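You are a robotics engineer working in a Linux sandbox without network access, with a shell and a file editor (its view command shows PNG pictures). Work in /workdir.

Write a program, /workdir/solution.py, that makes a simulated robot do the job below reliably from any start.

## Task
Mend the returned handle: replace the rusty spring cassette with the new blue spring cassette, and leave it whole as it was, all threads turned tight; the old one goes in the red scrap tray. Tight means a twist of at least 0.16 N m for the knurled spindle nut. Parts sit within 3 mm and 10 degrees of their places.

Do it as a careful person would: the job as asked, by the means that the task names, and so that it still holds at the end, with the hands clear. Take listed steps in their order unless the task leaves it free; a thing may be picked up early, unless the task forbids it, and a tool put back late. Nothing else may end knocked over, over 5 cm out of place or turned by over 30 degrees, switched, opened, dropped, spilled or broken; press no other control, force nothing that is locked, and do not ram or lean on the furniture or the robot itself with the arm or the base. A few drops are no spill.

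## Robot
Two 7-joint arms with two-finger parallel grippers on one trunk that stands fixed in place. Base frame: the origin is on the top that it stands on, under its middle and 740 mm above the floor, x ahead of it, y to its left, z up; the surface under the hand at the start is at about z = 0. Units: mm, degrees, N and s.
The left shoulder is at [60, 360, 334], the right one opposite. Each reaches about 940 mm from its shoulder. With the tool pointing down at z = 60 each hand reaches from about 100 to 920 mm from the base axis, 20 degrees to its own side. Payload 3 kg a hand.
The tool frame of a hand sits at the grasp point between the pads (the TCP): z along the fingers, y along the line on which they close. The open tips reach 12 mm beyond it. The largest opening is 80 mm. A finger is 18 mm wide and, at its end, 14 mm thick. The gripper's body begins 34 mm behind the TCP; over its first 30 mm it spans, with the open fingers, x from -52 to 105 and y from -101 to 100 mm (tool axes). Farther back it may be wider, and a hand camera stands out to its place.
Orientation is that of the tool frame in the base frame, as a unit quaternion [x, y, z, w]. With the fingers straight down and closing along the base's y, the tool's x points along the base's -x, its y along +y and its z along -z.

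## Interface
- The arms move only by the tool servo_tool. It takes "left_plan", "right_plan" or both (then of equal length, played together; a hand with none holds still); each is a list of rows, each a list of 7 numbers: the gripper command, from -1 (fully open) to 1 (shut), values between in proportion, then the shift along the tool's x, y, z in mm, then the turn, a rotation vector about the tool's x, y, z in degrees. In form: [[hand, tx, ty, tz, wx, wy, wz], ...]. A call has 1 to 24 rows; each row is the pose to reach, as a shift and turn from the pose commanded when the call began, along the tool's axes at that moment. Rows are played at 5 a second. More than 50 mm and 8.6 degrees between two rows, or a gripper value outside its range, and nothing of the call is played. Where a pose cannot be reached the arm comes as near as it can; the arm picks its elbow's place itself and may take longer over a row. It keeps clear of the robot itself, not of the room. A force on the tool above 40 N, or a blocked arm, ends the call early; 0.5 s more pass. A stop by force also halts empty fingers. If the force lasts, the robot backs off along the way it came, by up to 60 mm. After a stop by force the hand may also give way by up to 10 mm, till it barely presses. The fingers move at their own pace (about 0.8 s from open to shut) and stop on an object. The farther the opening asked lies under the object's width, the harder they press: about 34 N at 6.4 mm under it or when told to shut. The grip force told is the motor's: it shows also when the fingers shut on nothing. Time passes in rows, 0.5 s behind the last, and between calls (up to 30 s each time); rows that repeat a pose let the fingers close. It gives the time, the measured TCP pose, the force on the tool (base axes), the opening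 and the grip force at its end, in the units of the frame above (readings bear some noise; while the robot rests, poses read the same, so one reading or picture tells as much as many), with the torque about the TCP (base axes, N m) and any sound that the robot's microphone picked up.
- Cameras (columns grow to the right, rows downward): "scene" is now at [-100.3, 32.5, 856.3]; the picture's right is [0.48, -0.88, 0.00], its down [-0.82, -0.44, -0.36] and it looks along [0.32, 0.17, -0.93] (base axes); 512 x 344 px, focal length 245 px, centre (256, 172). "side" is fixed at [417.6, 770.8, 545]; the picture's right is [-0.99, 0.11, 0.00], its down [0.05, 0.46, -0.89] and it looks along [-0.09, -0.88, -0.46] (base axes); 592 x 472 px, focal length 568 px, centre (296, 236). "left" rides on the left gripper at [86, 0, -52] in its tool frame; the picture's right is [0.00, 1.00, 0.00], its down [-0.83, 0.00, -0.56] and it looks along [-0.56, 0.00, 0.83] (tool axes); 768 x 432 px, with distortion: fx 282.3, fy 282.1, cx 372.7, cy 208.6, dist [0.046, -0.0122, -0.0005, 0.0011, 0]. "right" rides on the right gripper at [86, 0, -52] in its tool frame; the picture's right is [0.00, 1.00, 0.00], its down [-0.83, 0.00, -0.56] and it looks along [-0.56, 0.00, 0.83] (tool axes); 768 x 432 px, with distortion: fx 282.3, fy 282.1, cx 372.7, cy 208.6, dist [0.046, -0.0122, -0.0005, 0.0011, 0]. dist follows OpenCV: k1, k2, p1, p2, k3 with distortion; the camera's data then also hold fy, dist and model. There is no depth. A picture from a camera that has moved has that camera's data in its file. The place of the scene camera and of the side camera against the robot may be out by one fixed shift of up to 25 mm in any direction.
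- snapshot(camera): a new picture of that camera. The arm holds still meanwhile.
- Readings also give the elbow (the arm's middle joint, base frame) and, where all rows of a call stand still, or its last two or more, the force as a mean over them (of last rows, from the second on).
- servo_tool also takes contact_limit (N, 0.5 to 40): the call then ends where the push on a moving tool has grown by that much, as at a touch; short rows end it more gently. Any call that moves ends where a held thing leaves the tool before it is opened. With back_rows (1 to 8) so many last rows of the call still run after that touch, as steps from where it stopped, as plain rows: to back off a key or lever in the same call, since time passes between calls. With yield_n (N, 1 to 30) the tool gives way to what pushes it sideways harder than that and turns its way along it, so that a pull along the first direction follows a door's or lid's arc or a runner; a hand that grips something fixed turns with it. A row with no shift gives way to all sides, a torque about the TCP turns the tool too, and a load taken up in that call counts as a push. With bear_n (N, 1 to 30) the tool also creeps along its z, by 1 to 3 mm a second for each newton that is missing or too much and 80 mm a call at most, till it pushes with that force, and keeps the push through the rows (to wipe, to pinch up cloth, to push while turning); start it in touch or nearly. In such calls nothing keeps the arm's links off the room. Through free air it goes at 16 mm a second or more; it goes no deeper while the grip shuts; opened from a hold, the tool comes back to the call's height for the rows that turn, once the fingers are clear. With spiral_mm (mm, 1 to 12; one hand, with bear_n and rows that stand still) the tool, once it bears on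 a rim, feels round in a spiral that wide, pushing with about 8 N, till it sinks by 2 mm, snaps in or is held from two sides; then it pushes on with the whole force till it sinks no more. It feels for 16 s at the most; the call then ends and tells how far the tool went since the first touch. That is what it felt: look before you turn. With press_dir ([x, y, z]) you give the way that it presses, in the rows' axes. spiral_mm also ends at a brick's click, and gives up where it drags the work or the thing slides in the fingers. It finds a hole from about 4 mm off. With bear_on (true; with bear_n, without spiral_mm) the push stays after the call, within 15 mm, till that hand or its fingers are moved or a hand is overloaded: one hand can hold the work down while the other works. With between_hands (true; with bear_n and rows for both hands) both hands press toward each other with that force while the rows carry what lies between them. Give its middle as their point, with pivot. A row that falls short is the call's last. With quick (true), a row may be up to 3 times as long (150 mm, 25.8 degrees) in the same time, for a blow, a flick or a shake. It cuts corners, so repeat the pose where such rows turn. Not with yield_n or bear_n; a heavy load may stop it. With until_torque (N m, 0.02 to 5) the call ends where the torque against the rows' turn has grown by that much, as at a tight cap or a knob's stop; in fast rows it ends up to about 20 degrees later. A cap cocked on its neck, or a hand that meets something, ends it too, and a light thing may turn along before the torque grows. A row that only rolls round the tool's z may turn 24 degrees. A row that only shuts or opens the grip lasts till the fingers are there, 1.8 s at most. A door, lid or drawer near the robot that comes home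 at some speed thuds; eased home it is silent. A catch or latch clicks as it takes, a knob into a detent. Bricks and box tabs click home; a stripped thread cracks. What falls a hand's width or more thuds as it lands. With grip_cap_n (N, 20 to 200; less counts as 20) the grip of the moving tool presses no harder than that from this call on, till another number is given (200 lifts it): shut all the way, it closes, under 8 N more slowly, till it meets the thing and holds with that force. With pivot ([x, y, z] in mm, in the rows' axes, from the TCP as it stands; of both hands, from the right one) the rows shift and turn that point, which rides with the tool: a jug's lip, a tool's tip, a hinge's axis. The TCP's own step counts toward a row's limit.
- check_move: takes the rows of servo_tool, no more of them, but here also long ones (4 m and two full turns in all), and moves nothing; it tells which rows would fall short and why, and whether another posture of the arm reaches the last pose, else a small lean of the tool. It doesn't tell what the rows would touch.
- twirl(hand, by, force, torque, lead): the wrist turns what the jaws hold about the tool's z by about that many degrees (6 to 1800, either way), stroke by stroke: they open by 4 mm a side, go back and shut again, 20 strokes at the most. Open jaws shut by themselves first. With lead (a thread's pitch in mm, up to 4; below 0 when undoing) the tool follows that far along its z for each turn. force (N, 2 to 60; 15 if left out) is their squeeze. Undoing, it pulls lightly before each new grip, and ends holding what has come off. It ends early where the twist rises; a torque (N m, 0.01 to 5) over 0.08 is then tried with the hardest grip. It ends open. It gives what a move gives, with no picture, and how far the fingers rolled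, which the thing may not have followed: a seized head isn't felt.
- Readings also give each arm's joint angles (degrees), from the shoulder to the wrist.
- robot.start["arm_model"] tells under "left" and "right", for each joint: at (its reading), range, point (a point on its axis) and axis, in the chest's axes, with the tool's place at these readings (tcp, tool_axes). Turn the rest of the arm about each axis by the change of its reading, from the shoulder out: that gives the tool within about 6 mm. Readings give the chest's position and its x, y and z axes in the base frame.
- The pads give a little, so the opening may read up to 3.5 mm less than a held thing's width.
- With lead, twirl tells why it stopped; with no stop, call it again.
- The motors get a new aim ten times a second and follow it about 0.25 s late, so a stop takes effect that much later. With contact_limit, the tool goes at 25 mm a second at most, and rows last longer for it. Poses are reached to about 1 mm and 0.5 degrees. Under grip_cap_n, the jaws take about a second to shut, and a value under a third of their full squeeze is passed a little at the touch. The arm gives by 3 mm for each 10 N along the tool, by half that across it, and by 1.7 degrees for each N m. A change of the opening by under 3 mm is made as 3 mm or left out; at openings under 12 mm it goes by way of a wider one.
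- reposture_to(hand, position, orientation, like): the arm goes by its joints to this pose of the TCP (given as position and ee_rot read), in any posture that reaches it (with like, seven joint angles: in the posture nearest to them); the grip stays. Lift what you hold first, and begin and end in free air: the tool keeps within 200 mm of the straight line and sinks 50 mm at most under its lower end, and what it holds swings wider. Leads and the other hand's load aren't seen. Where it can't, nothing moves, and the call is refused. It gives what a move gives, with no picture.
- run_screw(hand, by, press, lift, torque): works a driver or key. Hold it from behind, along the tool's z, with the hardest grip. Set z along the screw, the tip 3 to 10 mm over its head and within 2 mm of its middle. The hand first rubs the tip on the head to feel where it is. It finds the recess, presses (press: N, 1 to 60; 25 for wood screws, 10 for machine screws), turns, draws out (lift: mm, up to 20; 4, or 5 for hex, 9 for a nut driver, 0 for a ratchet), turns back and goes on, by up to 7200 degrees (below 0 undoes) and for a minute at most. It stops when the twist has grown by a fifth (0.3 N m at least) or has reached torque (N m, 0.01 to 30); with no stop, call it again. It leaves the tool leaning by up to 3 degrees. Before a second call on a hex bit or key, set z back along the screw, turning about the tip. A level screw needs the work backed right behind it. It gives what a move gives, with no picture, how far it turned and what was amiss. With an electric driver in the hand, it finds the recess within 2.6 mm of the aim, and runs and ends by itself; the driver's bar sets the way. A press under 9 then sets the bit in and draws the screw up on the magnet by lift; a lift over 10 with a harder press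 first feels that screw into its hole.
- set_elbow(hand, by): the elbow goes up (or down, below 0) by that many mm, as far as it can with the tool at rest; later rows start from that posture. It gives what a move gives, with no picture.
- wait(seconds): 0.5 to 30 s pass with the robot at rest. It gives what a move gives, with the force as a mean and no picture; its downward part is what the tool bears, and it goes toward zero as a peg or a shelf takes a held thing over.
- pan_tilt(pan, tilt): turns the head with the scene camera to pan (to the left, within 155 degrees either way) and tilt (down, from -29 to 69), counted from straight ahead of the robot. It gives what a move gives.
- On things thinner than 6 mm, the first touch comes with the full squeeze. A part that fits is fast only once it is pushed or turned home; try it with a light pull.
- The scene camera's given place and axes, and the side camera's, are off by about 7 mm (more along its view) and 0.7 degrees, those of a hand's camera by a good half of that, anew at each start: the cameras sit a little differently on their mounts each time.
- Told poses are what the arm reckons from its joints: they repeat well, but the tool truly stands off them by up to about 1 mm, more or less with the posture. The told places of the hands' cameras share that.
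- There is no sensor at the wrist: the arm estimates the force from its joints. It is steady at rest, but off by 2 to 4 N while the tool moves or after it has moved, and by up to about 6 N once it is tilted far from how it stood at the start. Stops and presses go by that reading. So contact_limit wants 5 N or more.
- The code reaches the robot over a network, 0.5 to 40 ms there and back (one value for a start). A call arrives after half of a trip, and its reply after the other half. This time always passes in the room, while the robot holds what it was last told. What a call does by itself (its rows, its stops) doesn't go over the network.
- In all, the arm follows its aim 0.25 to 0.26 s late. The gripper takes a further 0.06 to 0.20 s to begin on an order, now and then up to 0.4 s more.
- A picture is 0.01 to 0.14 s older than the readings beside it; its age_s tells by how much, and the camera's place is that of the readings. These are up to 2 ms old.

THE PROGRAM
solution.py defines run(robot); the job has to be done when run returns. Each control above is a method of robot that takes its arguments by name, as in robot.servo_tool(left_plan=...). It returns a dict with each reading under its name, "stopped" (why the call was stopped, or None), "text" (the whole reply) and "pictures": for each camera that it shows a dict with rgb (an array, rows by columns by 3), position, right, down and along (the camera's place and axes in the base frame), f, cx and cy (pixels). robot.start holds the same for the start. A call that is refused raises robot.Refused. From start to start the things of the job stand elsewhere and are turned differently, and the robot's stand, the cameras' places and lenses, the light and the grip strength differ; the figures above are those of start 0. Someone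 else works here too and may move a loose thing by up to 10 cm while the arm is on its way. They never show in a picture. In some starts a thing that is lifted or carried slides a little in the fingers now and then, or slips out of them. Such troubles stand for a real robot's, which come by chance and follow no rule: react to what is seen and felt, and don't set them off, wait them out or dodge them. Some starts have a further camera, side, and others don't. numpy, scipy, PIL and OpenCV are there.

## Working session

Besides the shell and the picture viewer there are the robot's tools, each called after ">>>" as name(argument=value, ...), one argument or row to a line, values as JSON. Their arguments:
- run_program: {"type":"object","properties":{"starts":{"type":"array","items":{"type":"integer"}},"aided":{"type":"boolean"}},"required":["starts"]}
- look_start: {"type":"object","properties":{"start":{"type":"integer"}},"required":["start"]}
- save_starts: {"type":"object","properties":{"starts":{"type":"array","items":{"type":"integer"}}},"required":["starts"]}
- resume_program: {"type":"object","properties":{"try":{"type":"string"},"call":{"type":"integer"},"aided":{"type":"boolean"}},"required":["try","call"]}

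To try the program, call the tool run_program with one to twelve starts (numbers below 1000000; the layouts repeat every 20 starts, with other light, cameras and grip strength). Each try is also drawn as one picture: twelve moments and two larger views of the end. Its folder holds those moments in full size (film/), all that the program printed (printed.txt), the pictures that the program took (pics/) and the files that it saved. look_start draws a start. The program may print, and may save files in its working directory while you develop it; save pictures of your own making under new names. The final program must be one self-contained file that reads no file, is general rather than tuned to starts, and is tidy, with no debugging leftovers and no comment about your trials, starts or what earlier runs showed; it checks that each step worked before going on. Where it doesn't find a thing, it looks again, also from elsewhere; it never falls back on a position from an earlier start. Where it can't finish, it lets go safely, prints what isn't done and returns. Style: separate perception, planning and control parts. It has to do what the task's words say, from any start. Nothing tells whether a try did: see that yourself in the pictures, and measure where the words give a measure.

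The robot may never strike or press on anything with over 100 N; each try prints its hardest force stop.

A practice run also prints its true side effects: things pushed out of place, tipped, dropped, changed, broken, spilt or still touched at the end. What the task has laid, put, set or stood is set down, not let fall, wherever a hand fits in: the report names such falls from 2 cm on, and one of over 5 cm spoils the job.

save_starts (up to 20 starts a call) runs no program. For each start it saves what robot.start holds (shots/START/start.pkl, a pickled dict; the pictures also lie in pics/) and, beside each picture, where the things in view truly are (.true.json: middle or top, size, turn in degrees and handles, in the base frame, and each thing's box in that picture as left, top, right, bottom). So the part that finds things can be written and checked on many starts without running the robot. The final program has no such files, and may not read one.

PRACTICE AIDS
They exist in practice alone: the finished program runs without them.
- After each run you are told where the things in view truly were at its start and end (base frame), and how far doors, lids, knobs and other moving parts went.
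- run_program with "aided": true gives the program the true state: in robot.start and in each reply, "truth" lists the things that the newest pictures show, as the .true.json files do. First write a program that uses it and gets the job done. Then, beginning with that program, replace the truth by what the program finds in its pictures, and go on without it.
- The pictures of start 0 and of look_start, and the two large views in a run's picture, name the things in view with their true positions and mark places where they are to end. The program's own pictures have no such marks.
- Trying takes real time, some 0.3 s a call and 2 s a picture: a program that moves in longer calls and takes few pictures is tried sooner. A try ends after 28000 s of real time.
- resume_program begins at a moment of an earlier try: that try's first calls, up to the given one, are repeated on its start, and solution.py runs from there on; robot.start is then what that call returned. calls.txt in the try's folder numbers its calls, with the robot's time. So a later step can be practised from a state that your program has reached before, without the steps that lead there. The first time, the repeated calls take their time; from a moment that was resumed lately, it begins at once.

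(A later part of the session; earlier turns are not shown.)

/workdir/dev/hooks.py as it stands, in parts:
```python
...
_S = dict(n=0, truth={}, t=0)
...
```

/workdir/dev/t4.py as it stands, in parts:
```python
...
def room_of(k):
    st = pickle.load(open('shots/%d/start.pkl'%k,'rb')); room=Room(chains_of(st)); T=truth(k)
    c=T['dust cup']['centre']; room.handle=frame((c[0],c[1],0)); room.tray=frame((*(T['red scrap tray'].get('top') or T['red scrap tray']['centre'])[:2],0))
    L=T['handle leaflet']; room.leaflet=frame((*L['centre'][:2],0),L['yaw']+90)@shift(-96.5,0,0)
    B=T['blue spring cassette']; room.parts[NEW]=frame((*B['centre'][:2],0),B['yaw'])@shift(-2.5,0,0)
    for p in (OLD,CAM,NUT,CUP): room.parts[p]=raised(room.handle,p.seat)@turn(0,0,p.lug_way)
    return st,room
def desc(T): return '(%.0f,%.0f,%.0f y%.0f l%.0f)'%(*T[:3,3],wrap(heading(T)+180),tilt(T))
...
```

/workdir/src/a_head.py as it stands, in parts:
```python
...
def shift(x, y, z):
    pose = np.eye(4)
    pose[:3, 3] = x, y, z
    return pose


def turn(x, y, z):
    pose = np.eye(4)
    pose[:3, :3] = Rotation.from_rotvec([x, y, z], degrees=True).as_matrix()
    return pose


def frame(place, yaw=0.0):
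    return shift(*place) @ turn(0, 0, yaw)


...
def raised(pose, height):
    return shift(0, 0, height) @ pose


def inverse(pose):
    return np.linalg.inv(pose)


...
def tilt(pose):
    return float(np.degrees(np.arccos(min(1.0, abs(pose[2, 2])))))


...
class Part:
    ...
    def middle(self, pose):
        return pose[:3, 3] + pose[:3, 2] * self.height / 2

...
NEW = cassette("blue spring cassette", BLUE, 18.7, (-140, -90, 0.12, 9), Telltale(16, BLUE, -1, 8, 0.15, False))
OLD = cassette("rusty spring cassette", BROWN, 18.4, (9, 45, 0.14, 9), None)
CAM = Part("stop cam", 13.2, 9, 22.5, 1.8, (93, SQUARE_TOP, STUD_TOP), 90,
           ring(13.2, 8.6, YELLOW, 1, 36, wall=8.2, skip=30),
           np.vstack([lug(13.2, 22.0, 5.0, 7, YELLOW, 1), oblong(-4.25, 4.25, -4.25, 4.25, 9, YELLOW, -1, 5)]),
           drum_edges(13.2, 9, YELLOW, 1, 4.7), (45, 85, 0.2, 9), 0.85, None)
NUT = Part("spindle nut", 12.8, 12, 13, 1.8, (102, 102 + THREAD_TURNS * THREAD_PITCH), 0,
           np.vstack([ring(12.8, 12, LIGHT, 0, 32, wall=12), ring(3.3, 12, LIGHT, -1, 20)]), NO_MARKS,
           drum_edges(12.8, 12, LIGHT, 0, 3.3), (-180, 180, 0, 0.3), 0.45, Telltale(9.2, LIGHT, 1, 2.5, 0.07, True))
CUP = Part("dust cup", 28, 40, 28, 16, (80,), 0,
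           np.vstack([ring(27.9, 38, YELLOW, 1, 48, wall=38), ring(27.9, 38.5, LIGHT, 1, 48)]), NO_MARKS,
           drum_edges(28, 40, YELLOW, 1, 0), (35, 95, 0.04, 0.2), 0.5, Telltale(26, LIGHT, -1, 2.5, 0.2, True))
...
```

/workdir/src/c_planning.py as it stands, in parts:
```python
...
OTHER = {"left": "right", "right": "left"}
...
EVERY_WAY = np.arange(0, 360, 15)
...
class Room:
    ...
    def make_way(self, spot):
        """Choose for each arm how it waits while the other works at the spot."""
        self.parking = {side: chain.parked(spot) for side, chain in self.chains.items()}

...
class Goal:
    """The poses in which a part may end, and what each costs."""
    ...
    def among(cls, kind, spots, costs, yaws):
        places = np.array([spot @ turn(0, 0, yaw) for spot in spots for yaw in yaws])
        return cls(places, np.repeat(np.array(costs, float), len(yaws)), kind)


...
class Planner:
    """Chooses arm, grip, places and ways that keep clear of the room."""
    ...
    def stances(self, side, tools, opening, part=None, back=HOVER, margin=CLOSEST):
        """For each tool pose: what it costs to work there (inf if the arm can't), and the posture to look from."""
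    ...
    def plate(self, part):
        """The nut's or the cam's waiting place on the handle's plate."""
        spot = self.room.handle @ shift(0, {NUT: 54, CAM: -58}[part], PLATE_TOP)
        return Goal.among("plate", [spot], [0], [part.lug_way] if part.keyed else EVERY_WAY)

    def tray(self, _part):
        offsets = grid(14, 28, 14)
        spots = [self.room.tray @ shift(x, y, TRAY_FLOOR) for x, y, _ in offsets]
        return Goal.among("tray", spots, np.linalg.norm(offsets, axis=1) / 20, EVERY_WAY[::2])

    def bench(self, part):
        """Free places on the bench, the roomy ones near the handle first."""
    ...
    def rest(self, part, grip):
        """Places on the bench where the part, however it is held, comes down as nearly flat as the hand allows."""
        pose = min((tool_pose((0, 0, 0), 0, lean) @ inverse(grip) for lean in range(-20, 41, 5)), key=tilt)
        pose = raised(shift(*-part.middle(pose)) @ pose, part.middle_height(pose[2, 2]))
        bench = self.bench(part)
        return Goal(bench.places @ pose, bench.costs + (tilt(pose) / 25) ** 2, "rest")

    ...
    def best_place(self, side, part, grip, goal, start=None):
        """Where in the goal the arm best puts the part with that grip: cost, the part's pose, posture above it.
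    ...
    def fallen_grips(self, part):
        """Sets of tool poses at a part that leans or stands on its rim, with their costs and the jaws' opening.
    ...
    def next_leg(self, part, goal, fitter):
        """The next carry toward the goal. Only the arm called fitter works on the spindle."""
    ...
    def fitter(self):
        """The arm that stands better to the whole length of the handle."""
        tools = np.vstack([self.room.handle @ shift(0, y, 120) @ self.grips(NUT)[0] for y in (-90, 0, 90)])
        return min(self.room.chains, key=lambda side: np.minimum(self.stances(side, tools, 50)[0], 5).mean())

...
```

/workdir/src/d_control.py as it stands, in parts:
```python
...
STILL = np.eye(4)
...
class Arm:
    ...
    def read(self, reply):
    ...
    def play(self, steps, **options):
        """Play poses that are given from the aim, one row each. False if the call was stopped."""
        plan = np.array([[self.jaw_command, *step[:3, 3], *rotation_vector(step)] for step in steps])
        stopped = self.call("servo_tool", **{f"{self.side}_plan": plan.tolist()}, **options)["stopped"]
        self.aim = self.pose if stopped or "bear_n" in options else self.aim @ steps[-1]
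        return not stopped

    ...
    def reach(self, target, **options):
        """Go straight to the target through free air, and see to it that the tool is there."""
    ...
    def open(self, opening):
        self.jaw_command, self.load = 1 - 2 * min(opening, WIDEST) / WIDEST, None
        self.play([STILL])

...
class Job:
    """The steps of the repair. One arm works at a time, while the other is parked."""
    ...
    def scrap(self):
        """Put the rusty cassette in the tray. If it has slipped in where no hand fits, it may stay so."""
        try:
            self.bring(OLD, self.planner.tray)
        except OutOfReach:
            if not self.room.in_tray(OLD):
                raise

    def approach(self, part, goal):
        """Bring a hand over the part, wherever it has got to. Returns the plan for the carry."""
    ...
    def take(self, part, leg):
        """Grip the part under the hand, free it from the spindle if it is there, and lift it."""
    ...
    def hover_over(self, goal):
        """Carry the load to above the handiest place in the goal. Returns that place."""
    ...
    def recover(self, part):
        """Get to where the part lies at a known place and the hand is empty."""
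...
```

```bash
cd /workdir && cat dev/t61.py dev/t62.py dev/nutdrop.py dev/hooks.py dev/mk.sh dev/drops.py dev/rake.py
```

```text
# t61.py seed count [part]: how many of the ways to lie round the holder can be taken
import sys; sys.path.insert(0,'/workdir/dev')
exec(open('/workdir/dev/t4.py').read().split("if __name__")[0])
rng=np.random.default_rng(int(sys.argv[1])); part={'old':OLD,'nut':NUT,'cam':CAM,'new':NEW}[sys.argv[3] if len(sys.argv)>3 else 'old']; zone=sys.argv[4] if len(sys.argv)>4 else 'gap'
def lie(mid,b,t): return frame(mid,b)@turn(0,t,0)@shift(0,0,-part.height/2)
def sample():
    r=part.radius; kind=rng.choice(['flat','lean','rim'],p=[.4,.45,.15])
    if zone=='gap': along,edge,wall,far=rng.uniform(-50,50),150,124,203-r
    else: along,edge,wall,far=rng.uniform(-80,80),55,36,110
    if kind=='flat':
        if rng.random()<.3 and wall+r<edge+3: out,z=rng.uniform(wall+r,edge+3),8
        else: out,z=rng.uniform(edge+r,far),0
        b,t,mid=rng.uniform(0,360),0,z+part.height/2
    elif kind=='lean':
        out=rng.uniform(edge+3,edge+r+(4 if part.keyed else 0)); t=np.degrees(np.arctan(8/(out-edge+r))); b=rng.uniform(-25,25); mid=part.middle_height(np.cos(np.radians(t)))
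    else: out,b,t,mid=rng.uniform(edge+r,far),rng.uniform(0,360),90,r
    if zone=='gap': return kind,lie((along,out,mid),b+90,t)
    s=1 if zone=='back' else -1
    return kind,lie((s*out,along,mid),b+(0 if s>0 else 180),t)
tot={}
for i in range(int(sys.argv[2])):
    k=int(rng.integers(20)); kind,pose=sample(); st,room=room_of(k); P=Planner(room); fit=P.fitter()
    for p in (CUP,NUT,CAM):
        g=P.bench(CUP) if p is CUP else P.plate(p)
        if p is CUP: leg=P.next_leg(p,g,fit); room.parts[p]=P.best_place(leg.side,p,leg.grip,leg.goal)[1]
        else: room.parts[p]=g.places[0]
    room.parts[part]=room.handle@pose; room.make_way(room.parts[part][:3,3]); t=time.time()
    if tilt(pose)>1: room.fallen.add(part)
    goal=P.tray(OLD) if part is OLD else P.spindle(part) if part is NEW else P.plate(part)
    leg=P.next_leg(part,goal,fit); how='grip' if leg else 'hindrance' if P.hindrance(part,goal,fit) else 'rake' if P.raking(part) else 'NONE'
    tot[kind,how]=tot.get((kind,how),0)+1
    if how!='grip': print(k,kind,part.middle(pose).round(),round(tilt(pose)),how,'gap %.0f'%(room.leaflet[0,3]-room.handle[0,3]),'%.0fs'%(time.time()-t),flush=True)
print(sorted((str(a),b,n) for (a,b),n in tot.items()))
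import sys; sys.path.insert(0,'/workdir/dev')
exec(open('/workdir/dev/t4.py').read().split("if __name__")[0])
part=OLD
for k,mid,t in ((14,(-44,166,10.6),13),(5,(15,161,11.1),15),(6,(39,168,10.3),12),(16,(47,154,12.4),20),(16,(31,149,14.5),0),(5,(-44,149,14.5),0)):
    st,room=room_of(k); P=Planner(room); fit=P.fitter()
    for p in (CUP,NUT,CAM):
        g=P.bench(CUP) if p is CUP else P.plate(p)
        if p is CUP: leg=P.next_leg(p,g,fit); room.parts[p]=P.best_place(leg.side,p,leg.grip,leg.goal)[1]
        else: room.parts[p]=g.places[0]
    pose=room.parts[part]=room.handle@frame(mid,90)@turn(0,t,0)@shift(0,0,-6.5); room.make_way(pose[:3,3])
    print('==',k,part.middle(pose).round(),'cup',room.parts[CUP][:2,3].round(),'new',room.parts[NEW][:2,3].round())
    for side in OTHER:
        n=0; geo=[]
        for tools,costs,opening in P.fallen_grips(part):
            n+=np.isfinite(P.stances(side,tools,opening,part)[0]).sum()
            f,b=np.split(hand_balls(opening),[FINGER_BALLS]); sol=room.furniture()+room.loose([part])
            g=np.min([gaps(sol,carry(tools@shift(0,0,-s),b[:,:3]),b[:,3]) for s in (0,25,50,75)],0); g=np.minimum(g,(carry(tools,b[:,:3])[...,2]-b[:,3]).min(1))
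            fb=carry(tools,f[:,:3]); tips=(fb[...,2]-f[:,3]).min(1)
            g2=np.array([gaps([s for s in sol if top(s)>tp-1],x[None],f[:,3])[0] for x,tp in zip(fb,tips)])
            geo+=[(T,opening,a,b_) for T,a,b_ in zip(tools,g,g2) if min(a,b_)>3]
        ch=room.chains[side]; info=''
        if geo:
            T=np.array([g[0] for g in geo]); q,s=ch.solve(T,ch.usual_postures(T)); single=[np.isfinite(P.stances(side,g[0][None],g[1],part)[0][0]) for g in geo[:150]]
            info='ik ok %d; one by one %d; '%((s>8).sum(),sum(single))+' '.join(sorted(set(desc(g[0]).split(' ',1)[1][:-1].replace(' ','') for g in geo)))[:200]
        print('  ',side,'feasible',n,'hand fits',len(geo),info)


# ---- dev: let the nut fall again and again ----
def _drop(self, rng):
    leg = self.approach(NUT, self.planner.bench(NUT) if NUT not in self.room.stacked() else self.planner.plate(NUT)); self.take(NUT, leg)
    arm = self.arm; self.hover_over(self.planner.plate(NUT))
    arm.reach(shift(rng.choice([-1, 1, 1]) * rng.uniform(20, 33), rng.uniform(-15, 10), rng.uniform(0, 12)) @ arm.aim)
    arm.open(NUT.opening); arm.play([STILL] * 10)
    h = self.room.handle[:3, 3]
    try: self.recover(NUT)
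    finally:
        t = [t for n, t in _S['truth'].items() if 'nut' in n]
        print('LANDED', t and ((np.array(t[0]['centre']) - h).round(), 'tilt', t[0]['tilt']), 'found', NUT in self.room.parts and ((NUT.middle(self.room.parts[NUT]) - h).round(), round(tilt(self.room.parts[NUT]))), 'leaflet', (self.room.leaflet[:2, 3] - h[:2]).round(), '#%d' % _S['n'])
    self.bring(NUT, self.planner.plate)
_steps3 = Job.steps
def _steps4(self):
    s = _steps3(self); rng = np.random.default_rng(int(abs(self.arms['left'].pose[:3, 3].sum()) * 1000))
    def drop():
        try: _drop(self, rng)
        except Mishap as m: print('The dev drop:', m, 'Trying again.'); self.recover(NUT); self.bring(NUT, self.planner.plate)
    return s[:3] + [('drop %d' % i, drop) for i in range(3)]
Job.steps = _steps4


# ---- dev hooks ----
import time as _time
np.set_printoptions(suppress=True, linewidth=220, precision=2)
_S = dict(n=0, truth={}, t=0)
def _xyz(p): return '(%.1f %.1f %.1f y%.1f t%.1f)' % (*p[:3, 3], heading(p), tilt(p))
def _extra(rep):
    skip = ('time_s', 'left_', 'right_', 'chest', 'head pan', 'right joints', 'left joints')
    s = ' | '.join(l for l in rep['text'].split('\n') if not l.startswith(skip))
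    for a, b in (('the force on the tool changed by as much as was asked', 'TOUCH'), ("; the commanded pose now lies on the row's line, as far along as the tool got", ''),
                 ('; the commanded pose is now the measured one', ''), ('stopped in row ', 'row'), (' (left hand):', ''), (' (right hand):', ''),
                 ('it sank and bears again, or is held from two sides', 'SANK'), (' tool went since the first touch', '')):
        s = s.replace(a, b)
    return s[:200]
class _Spy:
    def __init__(self, robot): self.r = robot; self.start = robot.start; self.Refused = robot.Refused
    def __getattr__(self, control):
        def f(**a):
            side = a.get('hand') or a.get('camera') or ('left' if 'left_plan' in a else 'right')
            try: rep = getattr(self.r, control)(**a)
            except self.Refused as e:
                print('   REFUSED', control, side, np.round(a.get('position', 0)), np.round(a.get('like', 0)), e); raise
            _S['n'] += 1
            if control == 'snapshot':
                _S['truth'] = {t['name']: t for t in rep.get('truth', [])}
                print('   #%d look' % _S['n'], side, {n[:4]: (t['centre'], t['yaw'], t['tilt']) for n, t in _S['truth'].items() if n.split()[-1] in ('cassette', 'cam', 'nut', 'cup') and abs(t['tilt']) > 2} or '')
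                return rep
            pose = shift(*rep[side + '_position']); pose[:3, :3] = Rotation.from_quat(rep[side + '_ee_rot']).as_matrix(); q = np.array(rep[side + '_joint angles'])
            opts = ' '.join('%s=%g' % (k[:6], v) for k, v in a.items() if k not in ('left_plan', 'right_plan', 'hand', 'position', 'orientation', 'like', 'press_dir'))
            rows = a.get(side + '_plan')
            print('   #%d %.0fs %s %s %s %s%s f%s op%.1f/%.0f %s' % (_S['n'], rep['time_s'], side[0], control[:5] + (str(len(rows)) if rows else ''), opts, _xyz(pose @ turn(0, 180, 0)),
                  ' q' + str(np.round(q).astype(int).tolist()).replace(' ', '') if control != 'servo_tool' else '', str(np.round(rep[side + '_wrist_force']).astype(int).tolist()).replace(' ', ''), rep[side + '_opening'], rep[side + '_finger_force'], ('T%.2f ' % rep[side + '_torque'][2] if abs(rep[side + '_torque'][2]) > 0.12 else '') + _extra(rep)),
                  ('dq %.0f' % np.abs(q - a['like']).max()) if 'like' in a else '')
            return rep
        return f
def _true(part):
    for n, t in _S['truth'].items():
        if part.name in n: return 'TRUE %s y%s t%s' % (t['centre'], t['yaw'], t['tilt'])
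    return ''
_fp = find_part
def find_part(view, part, near, span, *a, **k):
    pose, share = _fp(view, part, near, span, *a, **k)
    if share > .3 or span < 500: print('  find', part.name[:9], span, _xyz(pose), 'share %.2f' % share, _true(part))
    return pose, share
_fs = find_on_spindle
def find_on_spindle(view, part, handle):
    pose, share = _fs(view, part, handle)
    print('  spindle', part.name[:9], _xyz(pose), 'dz %.1f' % (pose[2, 3] - part.seat), 'share %.2f' % share, _true(part)); return pose, share
_ff = find_fallen
_CASES = []
def find_fallen(views, part, places, floor):
    r = _ff(views, part, places, floor); close = _S.get('inspecting', False); room = _S['job'].room
    t = [t for n, t in _S['truth'].items() if part.name in n]
    _CASES.append(dict(part=part.name, close=close, views=[(v.n, v.me) for v in views], places=places.astype(np.float32) if close else None, true=t[0] if t else None,
                       handle=room.handle, tray=room.tray, leaflet=room.leaflet, parts={p.name: q for p, q in room.parts.items()}))
    print('  INSPECT' if close else '  fallen', part.name[:9], len(views), ' | '.join('%.2f (%.0f %.0f %.0f) t%.0f b%.0f' % (sc, *part.middle(l), tilt(l), bearing(l[:3, 2])) for l, sc in r[:2 if close else 3]), _true(part)); return r
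_insp = Job.inspect
def _insp2(self, *a):
    _S['inspecting'] = True
    try: return _insp(self, *a)
    finally: _S['inspecting'] = False
Job.inspect = _insp2
_look = Arm.look
def _look2(self):
    v = _look(self); v.n, v.me = _S['n'], self.mount_error.copy(); return v
Arm.look = _look2
_init = Job.__init__
def _init2(self, robot): _init(self, robot); _S['job'] = self
Job.__init__ = _init2
_un = unchanged
def unchanged(pairs, points):
    r = _un(pairs, points)
    if pairs:
        t = [t['centre'] for n, t in _S['truth'].items() if 'nut' in n or 'cam' in n]
        def vals(p):
            o, n = (np.array([v.sample(v.project(p + grid(8, 8, 4)), LIGHT) for v in vs]) for vs in zip(*pairs)); return ','.join('%.0f/%.0f' % (100 * a, 100 * b) for a, b in zip((n - o).std(1), o.std(1)))
        print('  UNCHANGED %.2f' % r.mean(), 'foot %.2f plate %.2f' % tuple(r[points[:, 2] == z + 10].mean() if (points[:, 2] == z + 10).any() else -1 for z in (8, 80)), [(p, vals(np.array(p, float)), bool(_un(pairs, np.array([p], float))[0])) for p in t])
    return r
_ud = upside_down
def upside_down(views, part, pose):
    r = _ud(views, part, pose)
    if r: print('  UPSIDE DOWN', part.name[:9], _true(part))
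    return r
_cal = calibrate
def calibrate(views, handle):
    r = _cal(views, handle); print('  calibrate', len(views), r[0], _xyz(handle), '->', _xyz(r[1]), 'share %.2f' % r[2]); return r
for _n in ('find_handle', 'find_tray', 'find_leaflet'):
    def _w(f, n):
        def g(*a):
            r = f(*a); print('  ' + n, None if r is None else _xyz(r)); return r
        return g
    globals()[_n] = _w(globals()[_n], _n)
_nl = Planner.next_leg
def _next(self, part, goal, fitter):
    t = _time.process_time(); leg = _nl(self, part, goal, fitter)
    print('  leg', part.name[:9], leg and (leg.side, _xyz(leg.tool(self.room.parts[part]) @ turn(0, 180, 0)), 'aside %.0f' % leg.aside, 'direct' if leg.goal is goal else 'relay' if leg.goal.kind != 'rest' else 'righting, to tilt %.0f' % tilt(leg.goal.places[0]), 'cost %.1f' % leg.cost), '%.1fs' % (_time.process_time() - t)); return leg
Planner.next_leg = _next
_run = run
def run(robot):
    try: _run(_Spy(robot))
    except Exception:
        import traceback; print(traceback.format_exc())
    finally:
        import pickle; pickle.dump(_CASES, open('cases.pkl', 'wb')); print('.' * int(_S.get('pad', 1500)))
_steps = Job.steps
def _steps2(self):
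    def w(f):
        def g():
            try: f()
            except Trouble: raise
            except Exception:
                import traceback; print(traceback.format_exc()); raise
        return g
    return [(n, w(f)) for n, f in _steps(self)]
Job.steps = _steps2
#!/bin/bash
# mk.sh [final | extra dev files]
cd /workdir
if [ "$1" = final ]; then cat src/*.py > solution.py; else cat src/*.py dev/hooks.py "$@" > solution.py; fi
python3 -m py_compile solution.py && python3 -m pyflakes solution.py 2>/dev/null | head; wc -l solution.py


# ---- dev: forced drops ----
_D = dict(rng=None, count={}, goal=None)
DROP_LIMIT = {'dust cup': 1, 'spindle nut': 1, 'stop cam': 1, 'rusty spring cassette': 1, 'blue spring cassette': 1}
_take0, _lift0 = Job.take, Job.lift
def _take(self, part, leg):
    if _D['rng'] is None: _D['rng'] = np.random.default_rng(int(abs(self.room.handle[:2, 3].sum()) * 1000))
    key = part.name, leg.goal.kind == 'spindle'
    n = _D['count'].get(key, 0); _D['want'] = n < DROP_LIMIT[part.name] and leg.goal.kind != 'aside'; _D['goal'] = leg.goal
    _D['count'][key] = n + 1
    _take0(self, part, leg)
    if not _D['want']: return
    arm, rng, chain = self.arm, _D['rng'], self.room.chains[self.arm.side]
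    grip = arm.load.grip
    _, place, posture = self.planner.best_place(arm.side, part, grip, leg.goal, arm.joints)
    if place is None: return
    above = raised(place @ grip, part.play + min(36, CARRY_HEIGHT - place[2, 3]))
    way = self.planner.route(arm.side, arm.joints, chain.solve(above[None], posture[None])[0][0], arm.opening, arm.load.balls)
    if way is None: return
    stops = [arm.joints] + way
    poses = chain.forward(np.vstack([np.linspace(a, b, 200) for a, b in zip(stops, stops[1:])]))[0]
    rows = [poses[0]]
    for p in poses:
        d = inverse(rows[-1]) @ p
        if np.linalg.norm(d[:3, 3]) > (10 if len(rows) < 2 or part in (NUT, CAM) else 20) or np.linalg.norm(rotation_vector(d)) > 7: rows.append(p)
    rows = rows[1:22]
    if len(rows) < 2: return
    k = int(rng.integers(0, min(len(rows), 14)))
    if leg.goal.kind == 'spindle' and len(rows) < 21: k = int(rng.integers(max(0, len(rows) - 10), len(rows)))
    rows = rows[:k + 3]
    steps = [inverse(arm.aim) @ r for r in rows]
    op = 1 - 2 * min(part.opening, WIDEST) / WIDEST
    plan = [[1.0 if i < k else op, *s[:3, 3], *rotation_vector(s)] for i, s in enumerate(steps)]
    arm.load = None; arm.jaw_command = op
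    arm.call('servo_tool', **{arm.side + '_plan': np.array(plan).tolist()}); arm.aim = arm.pose
    print('DROP', part.name, 'at', _xyz(rows[k] @ inverse(grip)), 'rel', (rows[k][:2, 3] - self.room.handle[:2, 3]).round())
    _D['report'] = part
    raise Mishap('forced drop')
Job.take = _take
_search0 = Job.search
def _search(self, part, *a, **k):
    try: return _search0(self, part, *a, **k)
    finally:
        if _D.get('report') is part:
            _D['report'] = None; h = self.room.handle[:3, 3]
            t = [t for n, t in _S['truth'].items() if part.name in n]
            print('LANDED', part.name, t and ((np.array(t[0]['centre']) - h).round(), 'tilt', t[0]['tilt']), 'found', part in self.room.parts and ((self.room.parts[part][:3, 3] - h).round(), round(tilt(self.room.parts[part]))))
Job.search = _search


# ---- dev: rake the blue cassette once ----
_steps7 = Job.steps
def _steps8(self):
    s = _steps7(self)
    def rake():
        self.approach(NEW, self.planner.bench(NEW)); before = self.room.parts[NEW]; r = self.planner.raking(NEW)
        if r:
            self.rake(NEW, *r); self.recover(NEW)
            print('RAKED', r[3].round(), 'lean %.0f' % tilt(r[1]), 'went', (self.room.parts[NEW] - before)[:3, 3].round(), 'tilt %.0f' % tilt(self.room.parts[NEW]))
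    return s[:1] + [('rake', rake)] + s[1:]
Job.steps = _steps8
```

```bash
cd /workdir && cat > dev/t63.py <<'EOF'
import sys; sys.path.insert(0,'/workdir/dev')
exec(open('/workdir/dev/t4.py').read().split("if __name__")[0])
part=OLD
for k,mid,t in ((5,(15,161,11.1),15),):
    st,room=room_of(k); P=Planner(room); fit=P.fitter()
    for p in (CUP,NUT,CAM):
        g=P.bench(CUP) if p is CUP else P.plate(p)
        if p is CUP: leg=P.next_leg(p,g,fit); room.parts[p]=P.best_place(leg.side,p,leg.grip,leg.goal)[1]
        else: room.parts[p]=g.places[0]
    pose=room.parts[part]=room.handle@frame(mid,90)@turn(0,t,0)@shift(0,0,-6.5); room.make_way(pose[:3,3])
    print('==',k,part.middle(pose).round(),'cup',room.parts[CUP][:2,3].round(),'new',room.parts[NEW][:2,3].round(), 'handle', room.handle[:3,3].round(), 'tray', room.tray[:3,3].round())
    for side in OTHER:
        for tools,costs,opening in P.fallen_grips(part):
            c=P.stances(side,tools,opening,part)[0]
            for T in tools[np.isfinite(c)]:
                grip=inverse(pose)@T; goal=P.rest(part,grip)
                print(side,desc(T),opening,'rest tilt',tilt(goal.places[0]),'n',len(goal.places),'z',goal.places[0][2,3], P.best_place(side,part,grip,goal)[0], desc(goal.places[0]@grip))
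EOF
OMP_NUM_THREADS=1 python3 dev/t63.py; sed -n 1,40p dev/t4.py
```

```text
== 5 [265. 241.  11.] cup [100. 160.] new [ 194. -249.] handle [250.  80.   0.] tray [240. 360.   0.]
right (265,244,20 y-90 l25) 66.6 rest tilt 1.2074182697257333e-06 n 708 z 3.9407303376037817e-07 2.542842087662817 (220,-400,15 y0 l10)
right (265,244,23 y-90 l25) 66.6 rest tilt 1.2074182697257333e-06 n 708 z 3.9407303376037817e-07 2.542842087662817 (221,-400,18 y0 l10)
right (265,244,20 y-90 l25) 56.6 rest tilt 1.2074182697257333e-06 n 708 z 3.9407303376037817e-07 2.542842087662817 (220,-400,15 y0 l10)
right (265,244,23 y-90 l25) 56.6 rest tilt 1.2074182697257333e-06 n 708 z 3.9407303376037817e-07 2.542842087662817 (221,-400,18 y0 l10)
exec(open('/workdir/dev/tp.py').read())
def truth(k):
    T={}
    for f in glob.glob('shots/%d/pics/*.true.json'%k):
        for t in json.load(open(f))['things']: T[t['name']]=t
    return T
def room_of(k):
    st = pickle.load(open('shots/%d/start.pkl'%k,'rb')); room=Room(chains_of(st)); T=truth(k)
    c=T['dust cup']['centre']; room.handle=frame((c[0],c[1],0)); room.tray=frame((*(T['red scrap tray'].get('top') or T['red scrap tray']['centre'])[:2],0))
    L=T['handle leaflet']; room.leaflet=frame((*L['centre'][:2],0),L['yaw']+90)@shift(-96.5,0,0)
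    B=T['blue spring cassette']; room.parts[NEW]=frame((*B['centre'][:2],0),B['yaw'])@shift(-2.5,0,0)
    for p in (OLD,CAM,NUT,CUP): room.parts[p]=raised(room.handle,p.seat)@turn(0,0,p.lug_way)
    return st,room
def desc(T): return '(%.0f,%.0f,%.0f y%.0f l%.0f)'%(*T[:3,3],wrap(heading(T)+180),tilt(T))
if __name__=='__main__':
  for k in map(int,sys.argv[1:]):
    st,room=room_of(k); P=Planner(room); t=time.time(); fit=P.fitter(); print('==',k,fit,xyz(room.handle),'leaf',xyz(room.leaflet), 'new',xyz(room.parts[NEW]))
    for part,goal in [(CUP,P.bench),(NUT,P.plate),(CAM,P.plate),(OLD,P.tray),(NEW,P.spindle),(CAM,P.spindle),(NUT,P.spindle),(CUP,P.spindle)]:
        g=goal(part)
        for n in range(3):
            t=time.time(); room.make_way(room.parts[part][:3,3]); leg=P.next_leg(part,g,fit)
            if leg is None: print('   NONE',part.name); break
            src=leg.tool(room.parts[part]); c,q=P.stances(leg.side,src[None],leg.opening,part)
            c2,place,q2=P.best_place(leg.side,part,leg.grip,leg.goal,q[0]); room.parts.pop(part)
            way=P.route(leg.side,q[0],q2,part.opening); room.parts[part]=place
            if part in (NEW,OLD,CUP) or leg.cost>1 or way is None: print('   %-5s %-5s %.1f'%(part.name[:5],leg.side,leg.cost),desc(src),round(leg.aside),'->',desc(place@leg.grip),q[0].round(),q2.round(),'hops',way and len(way),'%.1fs'%(time.time()-t))
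            if leg.goal is g: break
```

```bash
cd /workdir && export OMP_NUM_THREADS=1 && (timeout 560 python3 dev/t61.py 11 40 old gap > /tmp/a.txt 2>&1 & timeout 560 python3 dev/t61.py 12 40 old back > /tmp/b.txt 2>&1; wait); cat /tmp/a.txt; echo; cat /tmp/b.txt
```

```text
6 rim [ -4. 179.  19.] 90 NONE gap 108 5s
1 lean [-30. 154.  12.] 19 rake gap 144 20s
6 flat [ 25. 143.  14.] 0 NONE gap 108 45s
16 lean [ 22. 169.  10.] 12 NONE gap 98 17s
3 rim [ 19. 180.  19.] 90 NONE gap 91 5s
[('flat', 'NONE', 1), ('flat', 'grip', 20), ('lean', 'NONE', 1), ('lean', 'grip', 11), ('lean', 'rake', 1), ('rim', 'NONE', 2), ('rim', 'grip', 4)]

5 flat [58. 27. 14.] 0 NONE gap 114 44s
15 lean [ 63. -63.  12.] 17 NONE gap 112 19s
3 flat [105.  70.   6.] 0 NONE gap 91 45s
15 lean [73. 26. 10.] 12 NONE gap 112 18s
6 lean [ 61. -28.  12.] 18 NONE gap 108 20s
16 rim [106. -67.  19.] 90 NONE gap 98 5s
12 rim [77. 51. 19.] 90 NONE gap 181 5s
5 lean [77. 61. 10.] 11 NONE gap 114 17s
19 lean [ 62. -69.  12.] 17 NONE gap 107 19s
17 flat [99. 30.  6.] 0 NONE gap 152 47s
2 rim [102.   6.  19.] 90 NONE gap 95 5s
3 flat [98. 35.  6.] 0 NONE gap 91 46s
3 lean [ 73. -41.  10.] 12 NONE gap 91 17s
5 flat [102.  61.   6.] 0 NONE gap 114 42s
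1 lean [64. 62. 11.] 16 NONE gap 144 20s
```

```bash
cd /workdir && cat > dev/olddrop.py <<'EOF'


# ---- dev: let the rusty cassette fall between the holder and the tray again and again ----
def _drop(self, rng):
    leg = self.approach(OLD, self.planner.bench(OLD)); self.take(OLD, leg)
    arm = self.arm
    spot = self.room.handle @ shift(rng.uniform(-40, 40), rng.uniform(138, 170), 92)
    self.hover_over(Goal.among('plate', [spot], [0], EVERY_WAY))
    arm.reach(raised(arm.aim, -25))
    arm.open(OLD.opening); arm.play([STILL] * 10)
    h = self.room.handle[:3, 3]
    try: self.recover(OLD)
    finally:
        t = [t for n, t in _S['truth'].items() if 'rusty' in n]
        print('LANDED', t and ((np.array(t[0]['centre']) - h).round(), 'tilt', t[0]['tilt']), 'found', OLD in self.room.parts and ((OLD.middle(self.room.parts[OLD]) - h).round(), round(tilt(self.room.parts[OLD]))), 'leaflet', (self.room.leaflet[:2, 3] - h[:2]).round(), '#%d' % _S['n'])
    self.scrap()
_steps3 = Job.steps
def _steps4(self):
    s = _steps3(self); rng = np.random.default_rng(int(abs(self.arms['left'].pose[:3, 3].sum()) * 1000))
    def drop():
        try: _drop(self, rng)
        except Mishap as m: print('The dev drop:', m, 'Trying again.'); self.recover(OLD); self.scrap()
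    return s[:4] + [('drop %d' % i, drop) for i in range(4)]
Job.steps = _steps4
EOF
dev/mk.sh dev/olddrop.py; cat dev/sum.sh
```

```text
2162 solution.py
#!/bin/bash
# sum.sh RUNPREFIX
cd /workdir; for d in $(ls -d runs/$1_* | sort -V); do echo "== $d done $(grep -c ^Done $d/printed.txt) calls $(wc -l < $d/calls.txt) relays $(grep -c "'relay'" $d/printed.txt)"; awk '/#[0-9]+ /{match($0,/#[0-9]+/); n=substr($0,RSTART,RLENGTH)} /Trying again|Stopped|REFUSED|Traceback|Error|look (left|right) \{/{print "   " n, $0}' $d/printed.txt | sed 's/ Trying again.//; s/ spring cassette//' | cut -c1-170 | head -${2:-12}; done
```

>>> run_program(
  starts=[15,5,2,6,10,17],
  aided=true,
)

```text
start 15: the program ran to its end; ended at 882 s after 406 calls; force stops 0; side effects: none; picture: runs/052_start15/film.png
truly, at the start (base frame, mm): blue spring cassette middle [37.0, -111.0, 7.0], turned -15.0 degrees; dust cup middle [250.0, 30.0, 100.0], turned -90.0 degrees; red scrap tray top [240.0, 310.0, 4.0], turned -90.0 degrees; returns carton middle [570.0, 460.0, 65.0], turned -88.0 degrees; handle leaflet middle [457.0, -33.0, 133.0], turned -101.0 degrees; red scrap tray middle [240.0, 310.0, 13.0], turned -90.0 degrees; foam block middle [820.0, 390.0, 130.0]
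truly, at the end (base frame, mm): blue spring cassette middle [37.0, -111.0, 7.0], turned -15.0 degrees; stop cam middle [250.0, -24.0, 85.0], turned -90.0 degrees; knurled spindle nut middle [250.0, 84.0, 86.0], turned 157.0 degrees; dust cup middle [101.0, 159.0, 20.0], turned -31.0 degrees; rusty spring cassette middle [240.0, 310.0, 11.0], turned 96.0 degrees; red scrap tray top [241.0, 312.0, 4.0], turned -89.0 degrees
are 0.72 TRUE [240.0, 310.0, 11.0] y96.0 t180
Done: drop 3
   #398 866s r servo1  (266.2 319.4 89.9 y-162.5 t20.2) f[-1,-2,-3] op57.1/0  
   #399 869s r repos  (233.7 203.6 309.4 y-157.3 t9.1) q[66,12,5,105,6,70,-134] f[-1,-2,-3] op57.1/0  dq 2
   #400 871s r repos  (185.5 9.5 388.0 y-155.2 t0.3) q[70,-30,1,140,0,70,-134] f[-1,-2,-2] op57.1/0  dq 1
   #401 873s r repos  (395.5 -160.6 388.7 y120.0 t0.0) q[31,-30,0,140,0,70,-89] f[-1,0,-3] op57.1/0  dq 0
   #402 875s r repos  (445.0 -425.5 388.1 y34.7 t0.1) q[-9,-30,-1,140,0,70,-44] f[0,-2,-2] op57.1/0 T0.19  dq 1
   #403 877s r repos  (310.6 -659.6 388.3 y-50.1 t0.1) q[-50,-30,0,140,0,70,0] f[0,-1,-2] op57.1/0  dq 0
   #404 878s r repos  (349.7 -697.6 389.9 y-48.1 t11.5) q[-21,-23,-30,132,0,68,0] f[-1,-1,-2] op57.1/0  dq 1
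   #405 880s r repos  (383.3 -742.3 362.7 y-48.5 t14.7) q[8,-16,-59,123,1,67,-1] f[-2,-1,-2] op57.1/0  dq 2
   #406 882s r repos  (412.4 -786.0 355.5 y-49.7 t10.0) q[40,-10,-90,115,0,65,0] f[-2,-1,-3] op57.1/0  dq 0
............................................................................................................................................................................................................................................................................................................................................................................................................................................................................................................................................................................................................................................................................................................................................................................................................................................................................................................................................................................................................................................................................................................................................................................................................................................................................................................................................................................................................................................................................................................................................................

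start 5: the program ran to its end; ended at 703 s after 292 calls; force stops 0; side effects: none; picture: runs/052_start5/film.png
truly, at the start (base frame, mm): blue spring cassette middle [192.0, -250.0, 7.0], turned -164.0 degrees; dust cup middle [250.0, 80.0, 100.0], turned -90.0 degrees; red scrap tray top [240.0, 360.0, 4.0], turned -90.0 degrees; returns carton middle [570.0, 510.0, 65.0], turned -88.0 degrees; handle leaflet middle [460.0, 124.0, 133.0], turned -90.0 degrees; foam block middle [820.0, 440.0, 130.0]; red scrap tray middle [240.0, 360.0, 13.0], turned -90.0 degrees
truly, at the end (base frame, mm): blue spring cassette middle [192.0, -250.0, 7.0], turned -164.0 degrees; stop cam middle [250.0, 26.0, 85.0], turned -90.0 degrees; knurled spindle nut middle [250.0, 134.0, 86.0], turned -174.0 degrees; dust cup middle [100.0, 161.0, 20.0], turned -30.0 degrees; rusty spring cassette middle [240.0, 362.0, 11.0], turned -83.0 degrees; red scrap tray top [240.0, 364.0, 4.0], turned -89.0 degrees; returns carton middle [570.0, 510.0, 65.0], turned -88.0 degrees
.1 364.9 4.0 y-85.0 t0.0) share 0.76 TRUE [240.0, 362.0, 11.0] y-83.0 t180
Done: drop 3
   #284 687s r servo1  (251.7 358.1 94.5 y150.6 t10.0) f[0,0,0] op57.7/0  
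   #285 690s r repos  (167.0 232.4 284.9 y155.5 t6.0) q[64,13,19,109,-11,61,-68] f[0,0,1] op57.7/0  dq 2
   #286 692s r repos  (111.5 26.7 387.8 y150.6 t0.2) q[81,-30,1,140,0,70,-69] f[1,1,0] op57.7/0  dq 2
   #287 694s r repos  (366.9 -118.2 387.8 y83.4 t0.1) q[38,-30,0,140,0,70,-45] f[0,0,0] op57.7/0  dq 1
   #288 696s r repos  (448.0 -400.5 387.6 y16.9 t0.1) q[-5,-30,-1,140,0,70,-23] f[2,1,3] op57.7/0  dq 1
   #289 698s r repos  (310.4 -658.9 388.0 y-50.1 t0.2) q[-50,-30,0,140,0,70,0] f[1,2,0] op57.7/0  dq 0
   #290 700s r repos  (349.0 -697.4 389.8 y-48.1 t11.5) q[-20,-23,-30,132,0,68,0] f[-1,4,0] op57.7/0  dq 0
   #291 701s r repos  (383.3 -741.8 362.4 y-48.5 t14.8) q[8,-16,-58,123,1,67,-1] f[0,1,0] op57.7/0  dq 2
   #292 703s r repos  (412.6 -786.4 355.4 y-50.2 t10.1) q[40,-10,-90,115,0,65,0] f[-1,2,-1] op57.7/0  dq 0
............................................................................................................................................................................................................................................................................................................................................................................................................................................................................................................................................................................................................................................................................................................................................................................................................................................................................................................................................................................................................................................................................................................................................................................................................................................................................................................................................................................................................................................................................................................................................................

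start 2: the program ran to its end; ended at 863 s after 390 calls; force stops 1, the hardest at 40 N; side effects: none; picture: runs/052_start2/film.png
truly, at the start (base frame, mm): blue spring cassette middle [184.0, -262.0, 7.0], turned -34.0 degrees; dust cup middle [250.0, -20.0, 100.0], turned -90.0 degrees; red scrap tray top [240.0, 260.0, 4.0], turned -90.0 degrees; returns carton middle [570.0, 410.0, 65.0], turned -88.0 degrees; foam block middle [820.0, 340.0, 130.0]; handle leaflet middle [440.0, -103.0, 133.0], turned -100.0 degrees; test bin middle [570.0, -500.0, 38.0], turned -93.0 degrees; red scrap tray middle [240.0, 260.0, 13.0], turned -90.0 degrees
truly, at the end (base frame, mm): blue spring cassette middle [184.0, -262.0, 7.0], turned -34.0 degrees; stop cam middle [251.0, -74.0, 85.0], turned -90.0 degrees; knurled spindle nut middle [249.0, 34.0, 86.0], turned 151.0 degrees; dust cup middle [419.0, 201.0, 20.0], turned 60.0 degrees; rusty spring cassette middle [236.0, 265.0, 11.0], turned 149.0 degrees; red scrap tray top [239.0, 264.0, 4.0], turned -91.0 degrees
6
   #384 853s r repos  (182.7 11.2 388.3 y157.2 t0.2) q[70,-30,1,140,1,70,-86] f[2,1,-2] op57.8/0 stops so far: 1, the hardest at 40 N dq 1
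   #385 855s r repos  (394.3 -158.3 388.0 y88.1 t0.3) q[31,-30,0,140,0,70,-57] f[2,1,-2] op57.8/0 T-0.18 stops so far: 1, the hardest at 40 N dq 0
   #386 857s r repos  (445.2 -424.1 388.0 y19.0 t0.0) q[-9,-30,0,140,0,70,-28] f[1,1,-1] op57.8/0 stops so far: 1, the hardest at 40 N dq 1
   #387 859s r repos  (310.9 -659.1 387.8 y-50.1 t0.3) q[-50,-30,0,140,0,70,0] f[3,0,-1] op57.8/0 stops so far: 1, the hardest at 40 N dq 0
   #388 860s r repos  (350.1 -697.4 389.6 y-48.1 t11.5) q[-20,-23,-30,132,0,68,0] f[1,0,-1] op57.8/0 stops so far: 1, the hardest at 40 N dq 0
   #389 862s r repos  (383.7 -742.1 361.9 y-48.8 t14.5) q[8,-16,-58,123,1,67,-1] f[2,2,-1] op57.8/0 T0.16 stops so far: 1, the hardest at 40 N dq 2
   #390 864s r repos  (413.7 -786.1 355.2 y-49.9 t9.9) q[40,-10,-90,115,0,65,0] f[1,2,0] op57.8/0 stops so far: 1, the hardest at 40 N dq 0
............................................................................................................................................................................................................................................................................................................................................................................................................................................................................................................................................................................................................................................................................................................................................................................................................................................................................................................................................................................................................................................................................................................................................................................................................................................................................................................................................................................................................................................................................................................................................................

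start 6: the program ran to its end; ended at 392 s after 114 calls; force stops 0; side effects: old cassette was dropped, not set down; rusty spring cassette was let fall 10 cm into its place; picture: runs/052_start6/film.png
truly, at the start (base frame, mm): blue spring cassette middle [212.0, 18.0, 7.0], turned -126.0 degrees; dust cup middle [300.0, -20.0, 100.0], turned -90.0 degrees; red scrap tray top [290.0, 260.0, 4.0], turned -90.0 degrees; handle leaflet middle [503.0, 8.0, 133.0], turned -81.0 degrees; returns carton middle [620.0, 410.0, 65.0], turned -88.0 degrees; red scrap tray middle [290.0, 260.0, 13.0], turned -90.0 degrees; open lock box middle [1000.0, 20.0, 155.0], turned 90.0 degrees
truly, at the end (base frame, mm): blue spring cassette middle [212.0, 18.0, 7.0], turned -126.0 degrees; stop cam middle [300.0, -74.0, 85.0], turned -90.0 degrees; knurled spindle nut middle [301.0, 33.0, 86.0], turned 144.0 degrees; dust cup middle [100.0, -159.0, 20.0], turned -150.0 degrees; rusty spring cassette middle [317.0, 147.0, 12.0], turned -73.0 degrees; red scrap tray top [290.0, 260.0, 4.0], turned -90.0 degrees
INSPECT rusty spr 3 0.87 (316 149 12) t17 b96 | 0.86 (316 149 11) t15 b80 TRUE [317.0, 147.0, 12.0] y-73.0 t16
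LANDED (array([ 17., 167.,  12.]), 'tilt', 16) found (array([ 16., 169.,  12.]), 17) leaflet [103.   8.] #108
  leg rusty spr None 6.6s
  leg rusty spr None 6.2s
  leg rusty spr None 6.3s
Stopped: no arm can carry the rusty spring cassette to its place. Not done: drop 0; drop 1; drop 2; drop 3.
   #109 384s r servo1  (308.9 135.4 128.9 y60.0 t4.9) f[2,2,-1] op80.1/0  
   #110 386s r repos  (281.0 80.2 282.0 y60.4 t2.3) q[62,-5,2,132,0,56,3] f[1,1,-1] op80.1/0  dq 2
   #111 387s r repos  (235.4 -11.7 388.3 y60.3 t0.0) q[61,-30,2,140,1,70,2] f[2,2,-1] op80.1/0  dq 2
   #112 389s r repos  (459.1 -164.6 389.2 y25.7 t11.5) q[57,-24,-31,132,0,68,2] f[-1,0,0] op80.1/0  dq 1
   #113 391s r repos  (549.3 -464.3 361.8 y-11.5 t14.6) q[45,-15,-58,123,2,67,-1] f[1,1,0] op80.1/0  dq 3
   #114 392s r repos  (411.7 -787.3 355.1 y-50.2 t10.2) q[40,-10,-90,115,0,65,0] f[2,2,-1] op80.1/0  dq 0
............................................................................................................................................................................................................................................................................................................................................................................................................................................................................................................................................................................................................................................................................................................................................................................................................................................................................................................................................................................................................................................................................................................................................................................................................................................................................................................................................................................................................................................................................................................................................................

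start 10: the program ran to its end; ended at 900 s after 434 calls; force stops 0; side effects: none; picture: runs/052_start10/film.png
truly, at the start (base frame, mm): blue spring cassette middle [334.0, -247.0, 7.0], turned 85.0 degrees; dust cup middle [200.0, -20.0, 100.0], turned -90.0 degrees; red scrap tray top [190.0, 260.0, 4.0], turned -90.0 degrees; foam block middle [770.0, 340.0, 130.0]; returns carton middle [520.0, 410.0, 65.0], turned -88.0 degrees; handle leaflet middle [511.0, -78.0, 133.0], turned -90.0 degrees; foam block middle [870.0, 340.0, 130.0]; test bin middle [520.0, -500.0, 38.0], turned -93.0 degrees; open lock box middle [900.0, 20.0, 155.0], turned 90.0 degrees
truly, at the end (base frame, mm): blue spring cassette middle [334.0, -247.0, 7.0], turned 85.0 degrees; stop cam middle [200.0, -73.0, 85.0], turned -90.0 degrees; knurled spindle nut middle [201.0, 35.0, 86.0], turned 169.0 degrees; dust cup middle [340.0, 80.0, 20.0], turned -60.0 degrees; rusty spring cassette middle [204.0, 273.0, 11.0], turned 52.0 degrees; red scrap tray top [190.0, 270.0, 4.0], turned -91.0 degrees
TRUE [204.0, 273.0, 11.0] y52.0 t180
Done: drop 3
   #424 884s r servo1  (203.3 270.5 94.7 y178.7 t0.2) f[-1,0,0] op57.7/0 T-0.21  
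   #425 887s r repos  (181.7 172.8 286.0 y178.3 t0.9) q[71,3,6,122,-1,55,-100] f[0,-1,0] op57.7/0 T-0.22  dq 5
   #426 889s r repos  (145.2 20.5 388.8 y177.3 t0.3) q[76,-30,1,140,0,70,-100] f[0,1,0] op57.7/0 T-0.20  dq 1
   #427 891s r repos  (379.8 -136.9 388.5 y101.4 t0.3) q[35,-30,0,140,0,70,-66] f[-1,0,0] op57.7/0  dq 0
   #428 893s r repos  (447.4 -411.6 388.3 y25.9 t0.1) q[-7,-30,-1,140,0,70,-33] f[0,0,0] op57.7/0  dq 1
   #429 895s r repos  (310.6 -659.7 388.5 y-50.1 t0.3) q[-50,-30,0,140,0,70,0] f[0,-1,0] op57.7/0 T-0.15  dq 0
   #430 896s r repos  (349.9 -697.4 389.6 y-48.0 t11.3) q[-21,-23,-29,132,0,68,0] f[0,0,-1] op57.7/0  dq 1
   #431 898s r repos  (383.8 -742.3 362.3 y-48.4 t14.8) q[8,-16,-59,123,1,67,-1] f[-1,1,0] op57.7/0  dq 2
   #432 900s r repos  (412.5 -786.8 355.5 y-50.0 t10.1) q[40,-10,-90,115,0,65,0] f[-1,0,0] op57.7/0 T-0.33  dq 0
............................................................................................................................................................................................................................................................................................................................................................................................................................................................................................................................................................................................................................................................................................................................................................................................................................................................................................................................................................................................................................................................................................................................................................................................................................................................................................................................................................................................................................................................................................................................................................

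start 17: the program ran to its end; ended at 768 s after 335 calls; force stops 0; side effects: none; picture: runs/052_start17/film.png
truly, at the start (base frame, mm): blue spring cassette middle [115.0, 28.0, 7.0], turned 88.0 degrees; dust cup middle [250.0, -20.0, 100.0], turned -90.0 degrees; red scrap tray top [240.0, 260.0, 4.0], turned -90.0 degrees; handle leaflet middle [499.0, -11.0, 133.0], turned -90.0 degrees; returns carton middle [570.0, 410.0, 65.0], turned -88.0 degrees; foam block middle [820.0, 340.0, 130.0]
truly, at the end (base frame, mm): blue spring cassette middle [115.0, 28.0, 7.0], turned 88.0 degrees; stop cam middle [251.0, -74.0, 85.0], turned -90.0 degrees; knurled spindle nut middle [249.0, 34.0, 86.0], turned 166.0 degrees; dust cup middle [261.0, -280.0, 20.0], turned -61.0 degrees; rusty spring cassette middle [239.0, 260.0, 11.0], turned -121.0 degrees; red scrap tray top [240.0, 261.0, 4.0], turned -90.0 degrees
.2 263.0 4.0 y-119.8 t0.0) share 0.77 TRUE [239.0, 260.0, 11.0] y-121.0 t180
Done: drop 3
   #327 752s r servo1  (240.1 262.0 94.4 y15.1 t0.2) f[1,0,-1] op57.1/0  
   #328 755s r repos  (212.6 165.7 285.2 y15.1 t0.0) q[72,3,2,122,0,55,59] f[1,0,0] op57.1/0  dq 2
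   #329 756s r repos  (169.4 15.4 387.8 y15.1 t0.0) q[71,-30,3,140,2,70,57] f[1,0,0] op57.1/0  dq 3
   #330 759s r repos  (388.7 -149.8 387.4 y-6.4 t0.3) q[33,-30,0,140,0,70,39] f[1,0,0] op57.1/0  dq 0
   #331 761s r repos  (445.5 -419.6 387.8 y-28.2 t0.2) q[-9,-30,0,140,0,70,19] f[2,2,1] op57.1/0 T0.16  dq 0
   #332 763s r repos  (310.8 -658.9 387.8 y-49.8 t0.3) q[-50,-30,0,140,0,70,0] f[2,0,0] op57.1/0 T0.17  dq 0
   #333 765s r repos  (349.1 -697.0 389.8 y-48.0 t11.4) q[-21,-23,-29,132,0,68,0] f[0,2,1] op57.1/0  dq 1
   #334 766s r repos  (383.4 -741.2 362.3 y-48.4 t14.4) q[8,-16,-58,124,1,67,-1] f[2,1,0] op57.1/0  dq 2
   #335 768s r repos  (412.5 -785.4 354.7 y-50.1 t10.0) q[39,-10,-89,115,0,65,0] f[0,2,1] op57.1/0  dq 1
............................................................................................................................................................................................................................................................................................................................................................................................................................................................................................................................................................................................................................................................................................................................................................................................................................................................................................................................................................................................................................................................................................................................................................................................................................................................................................................................................................................................................................................................................................................................................................
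```

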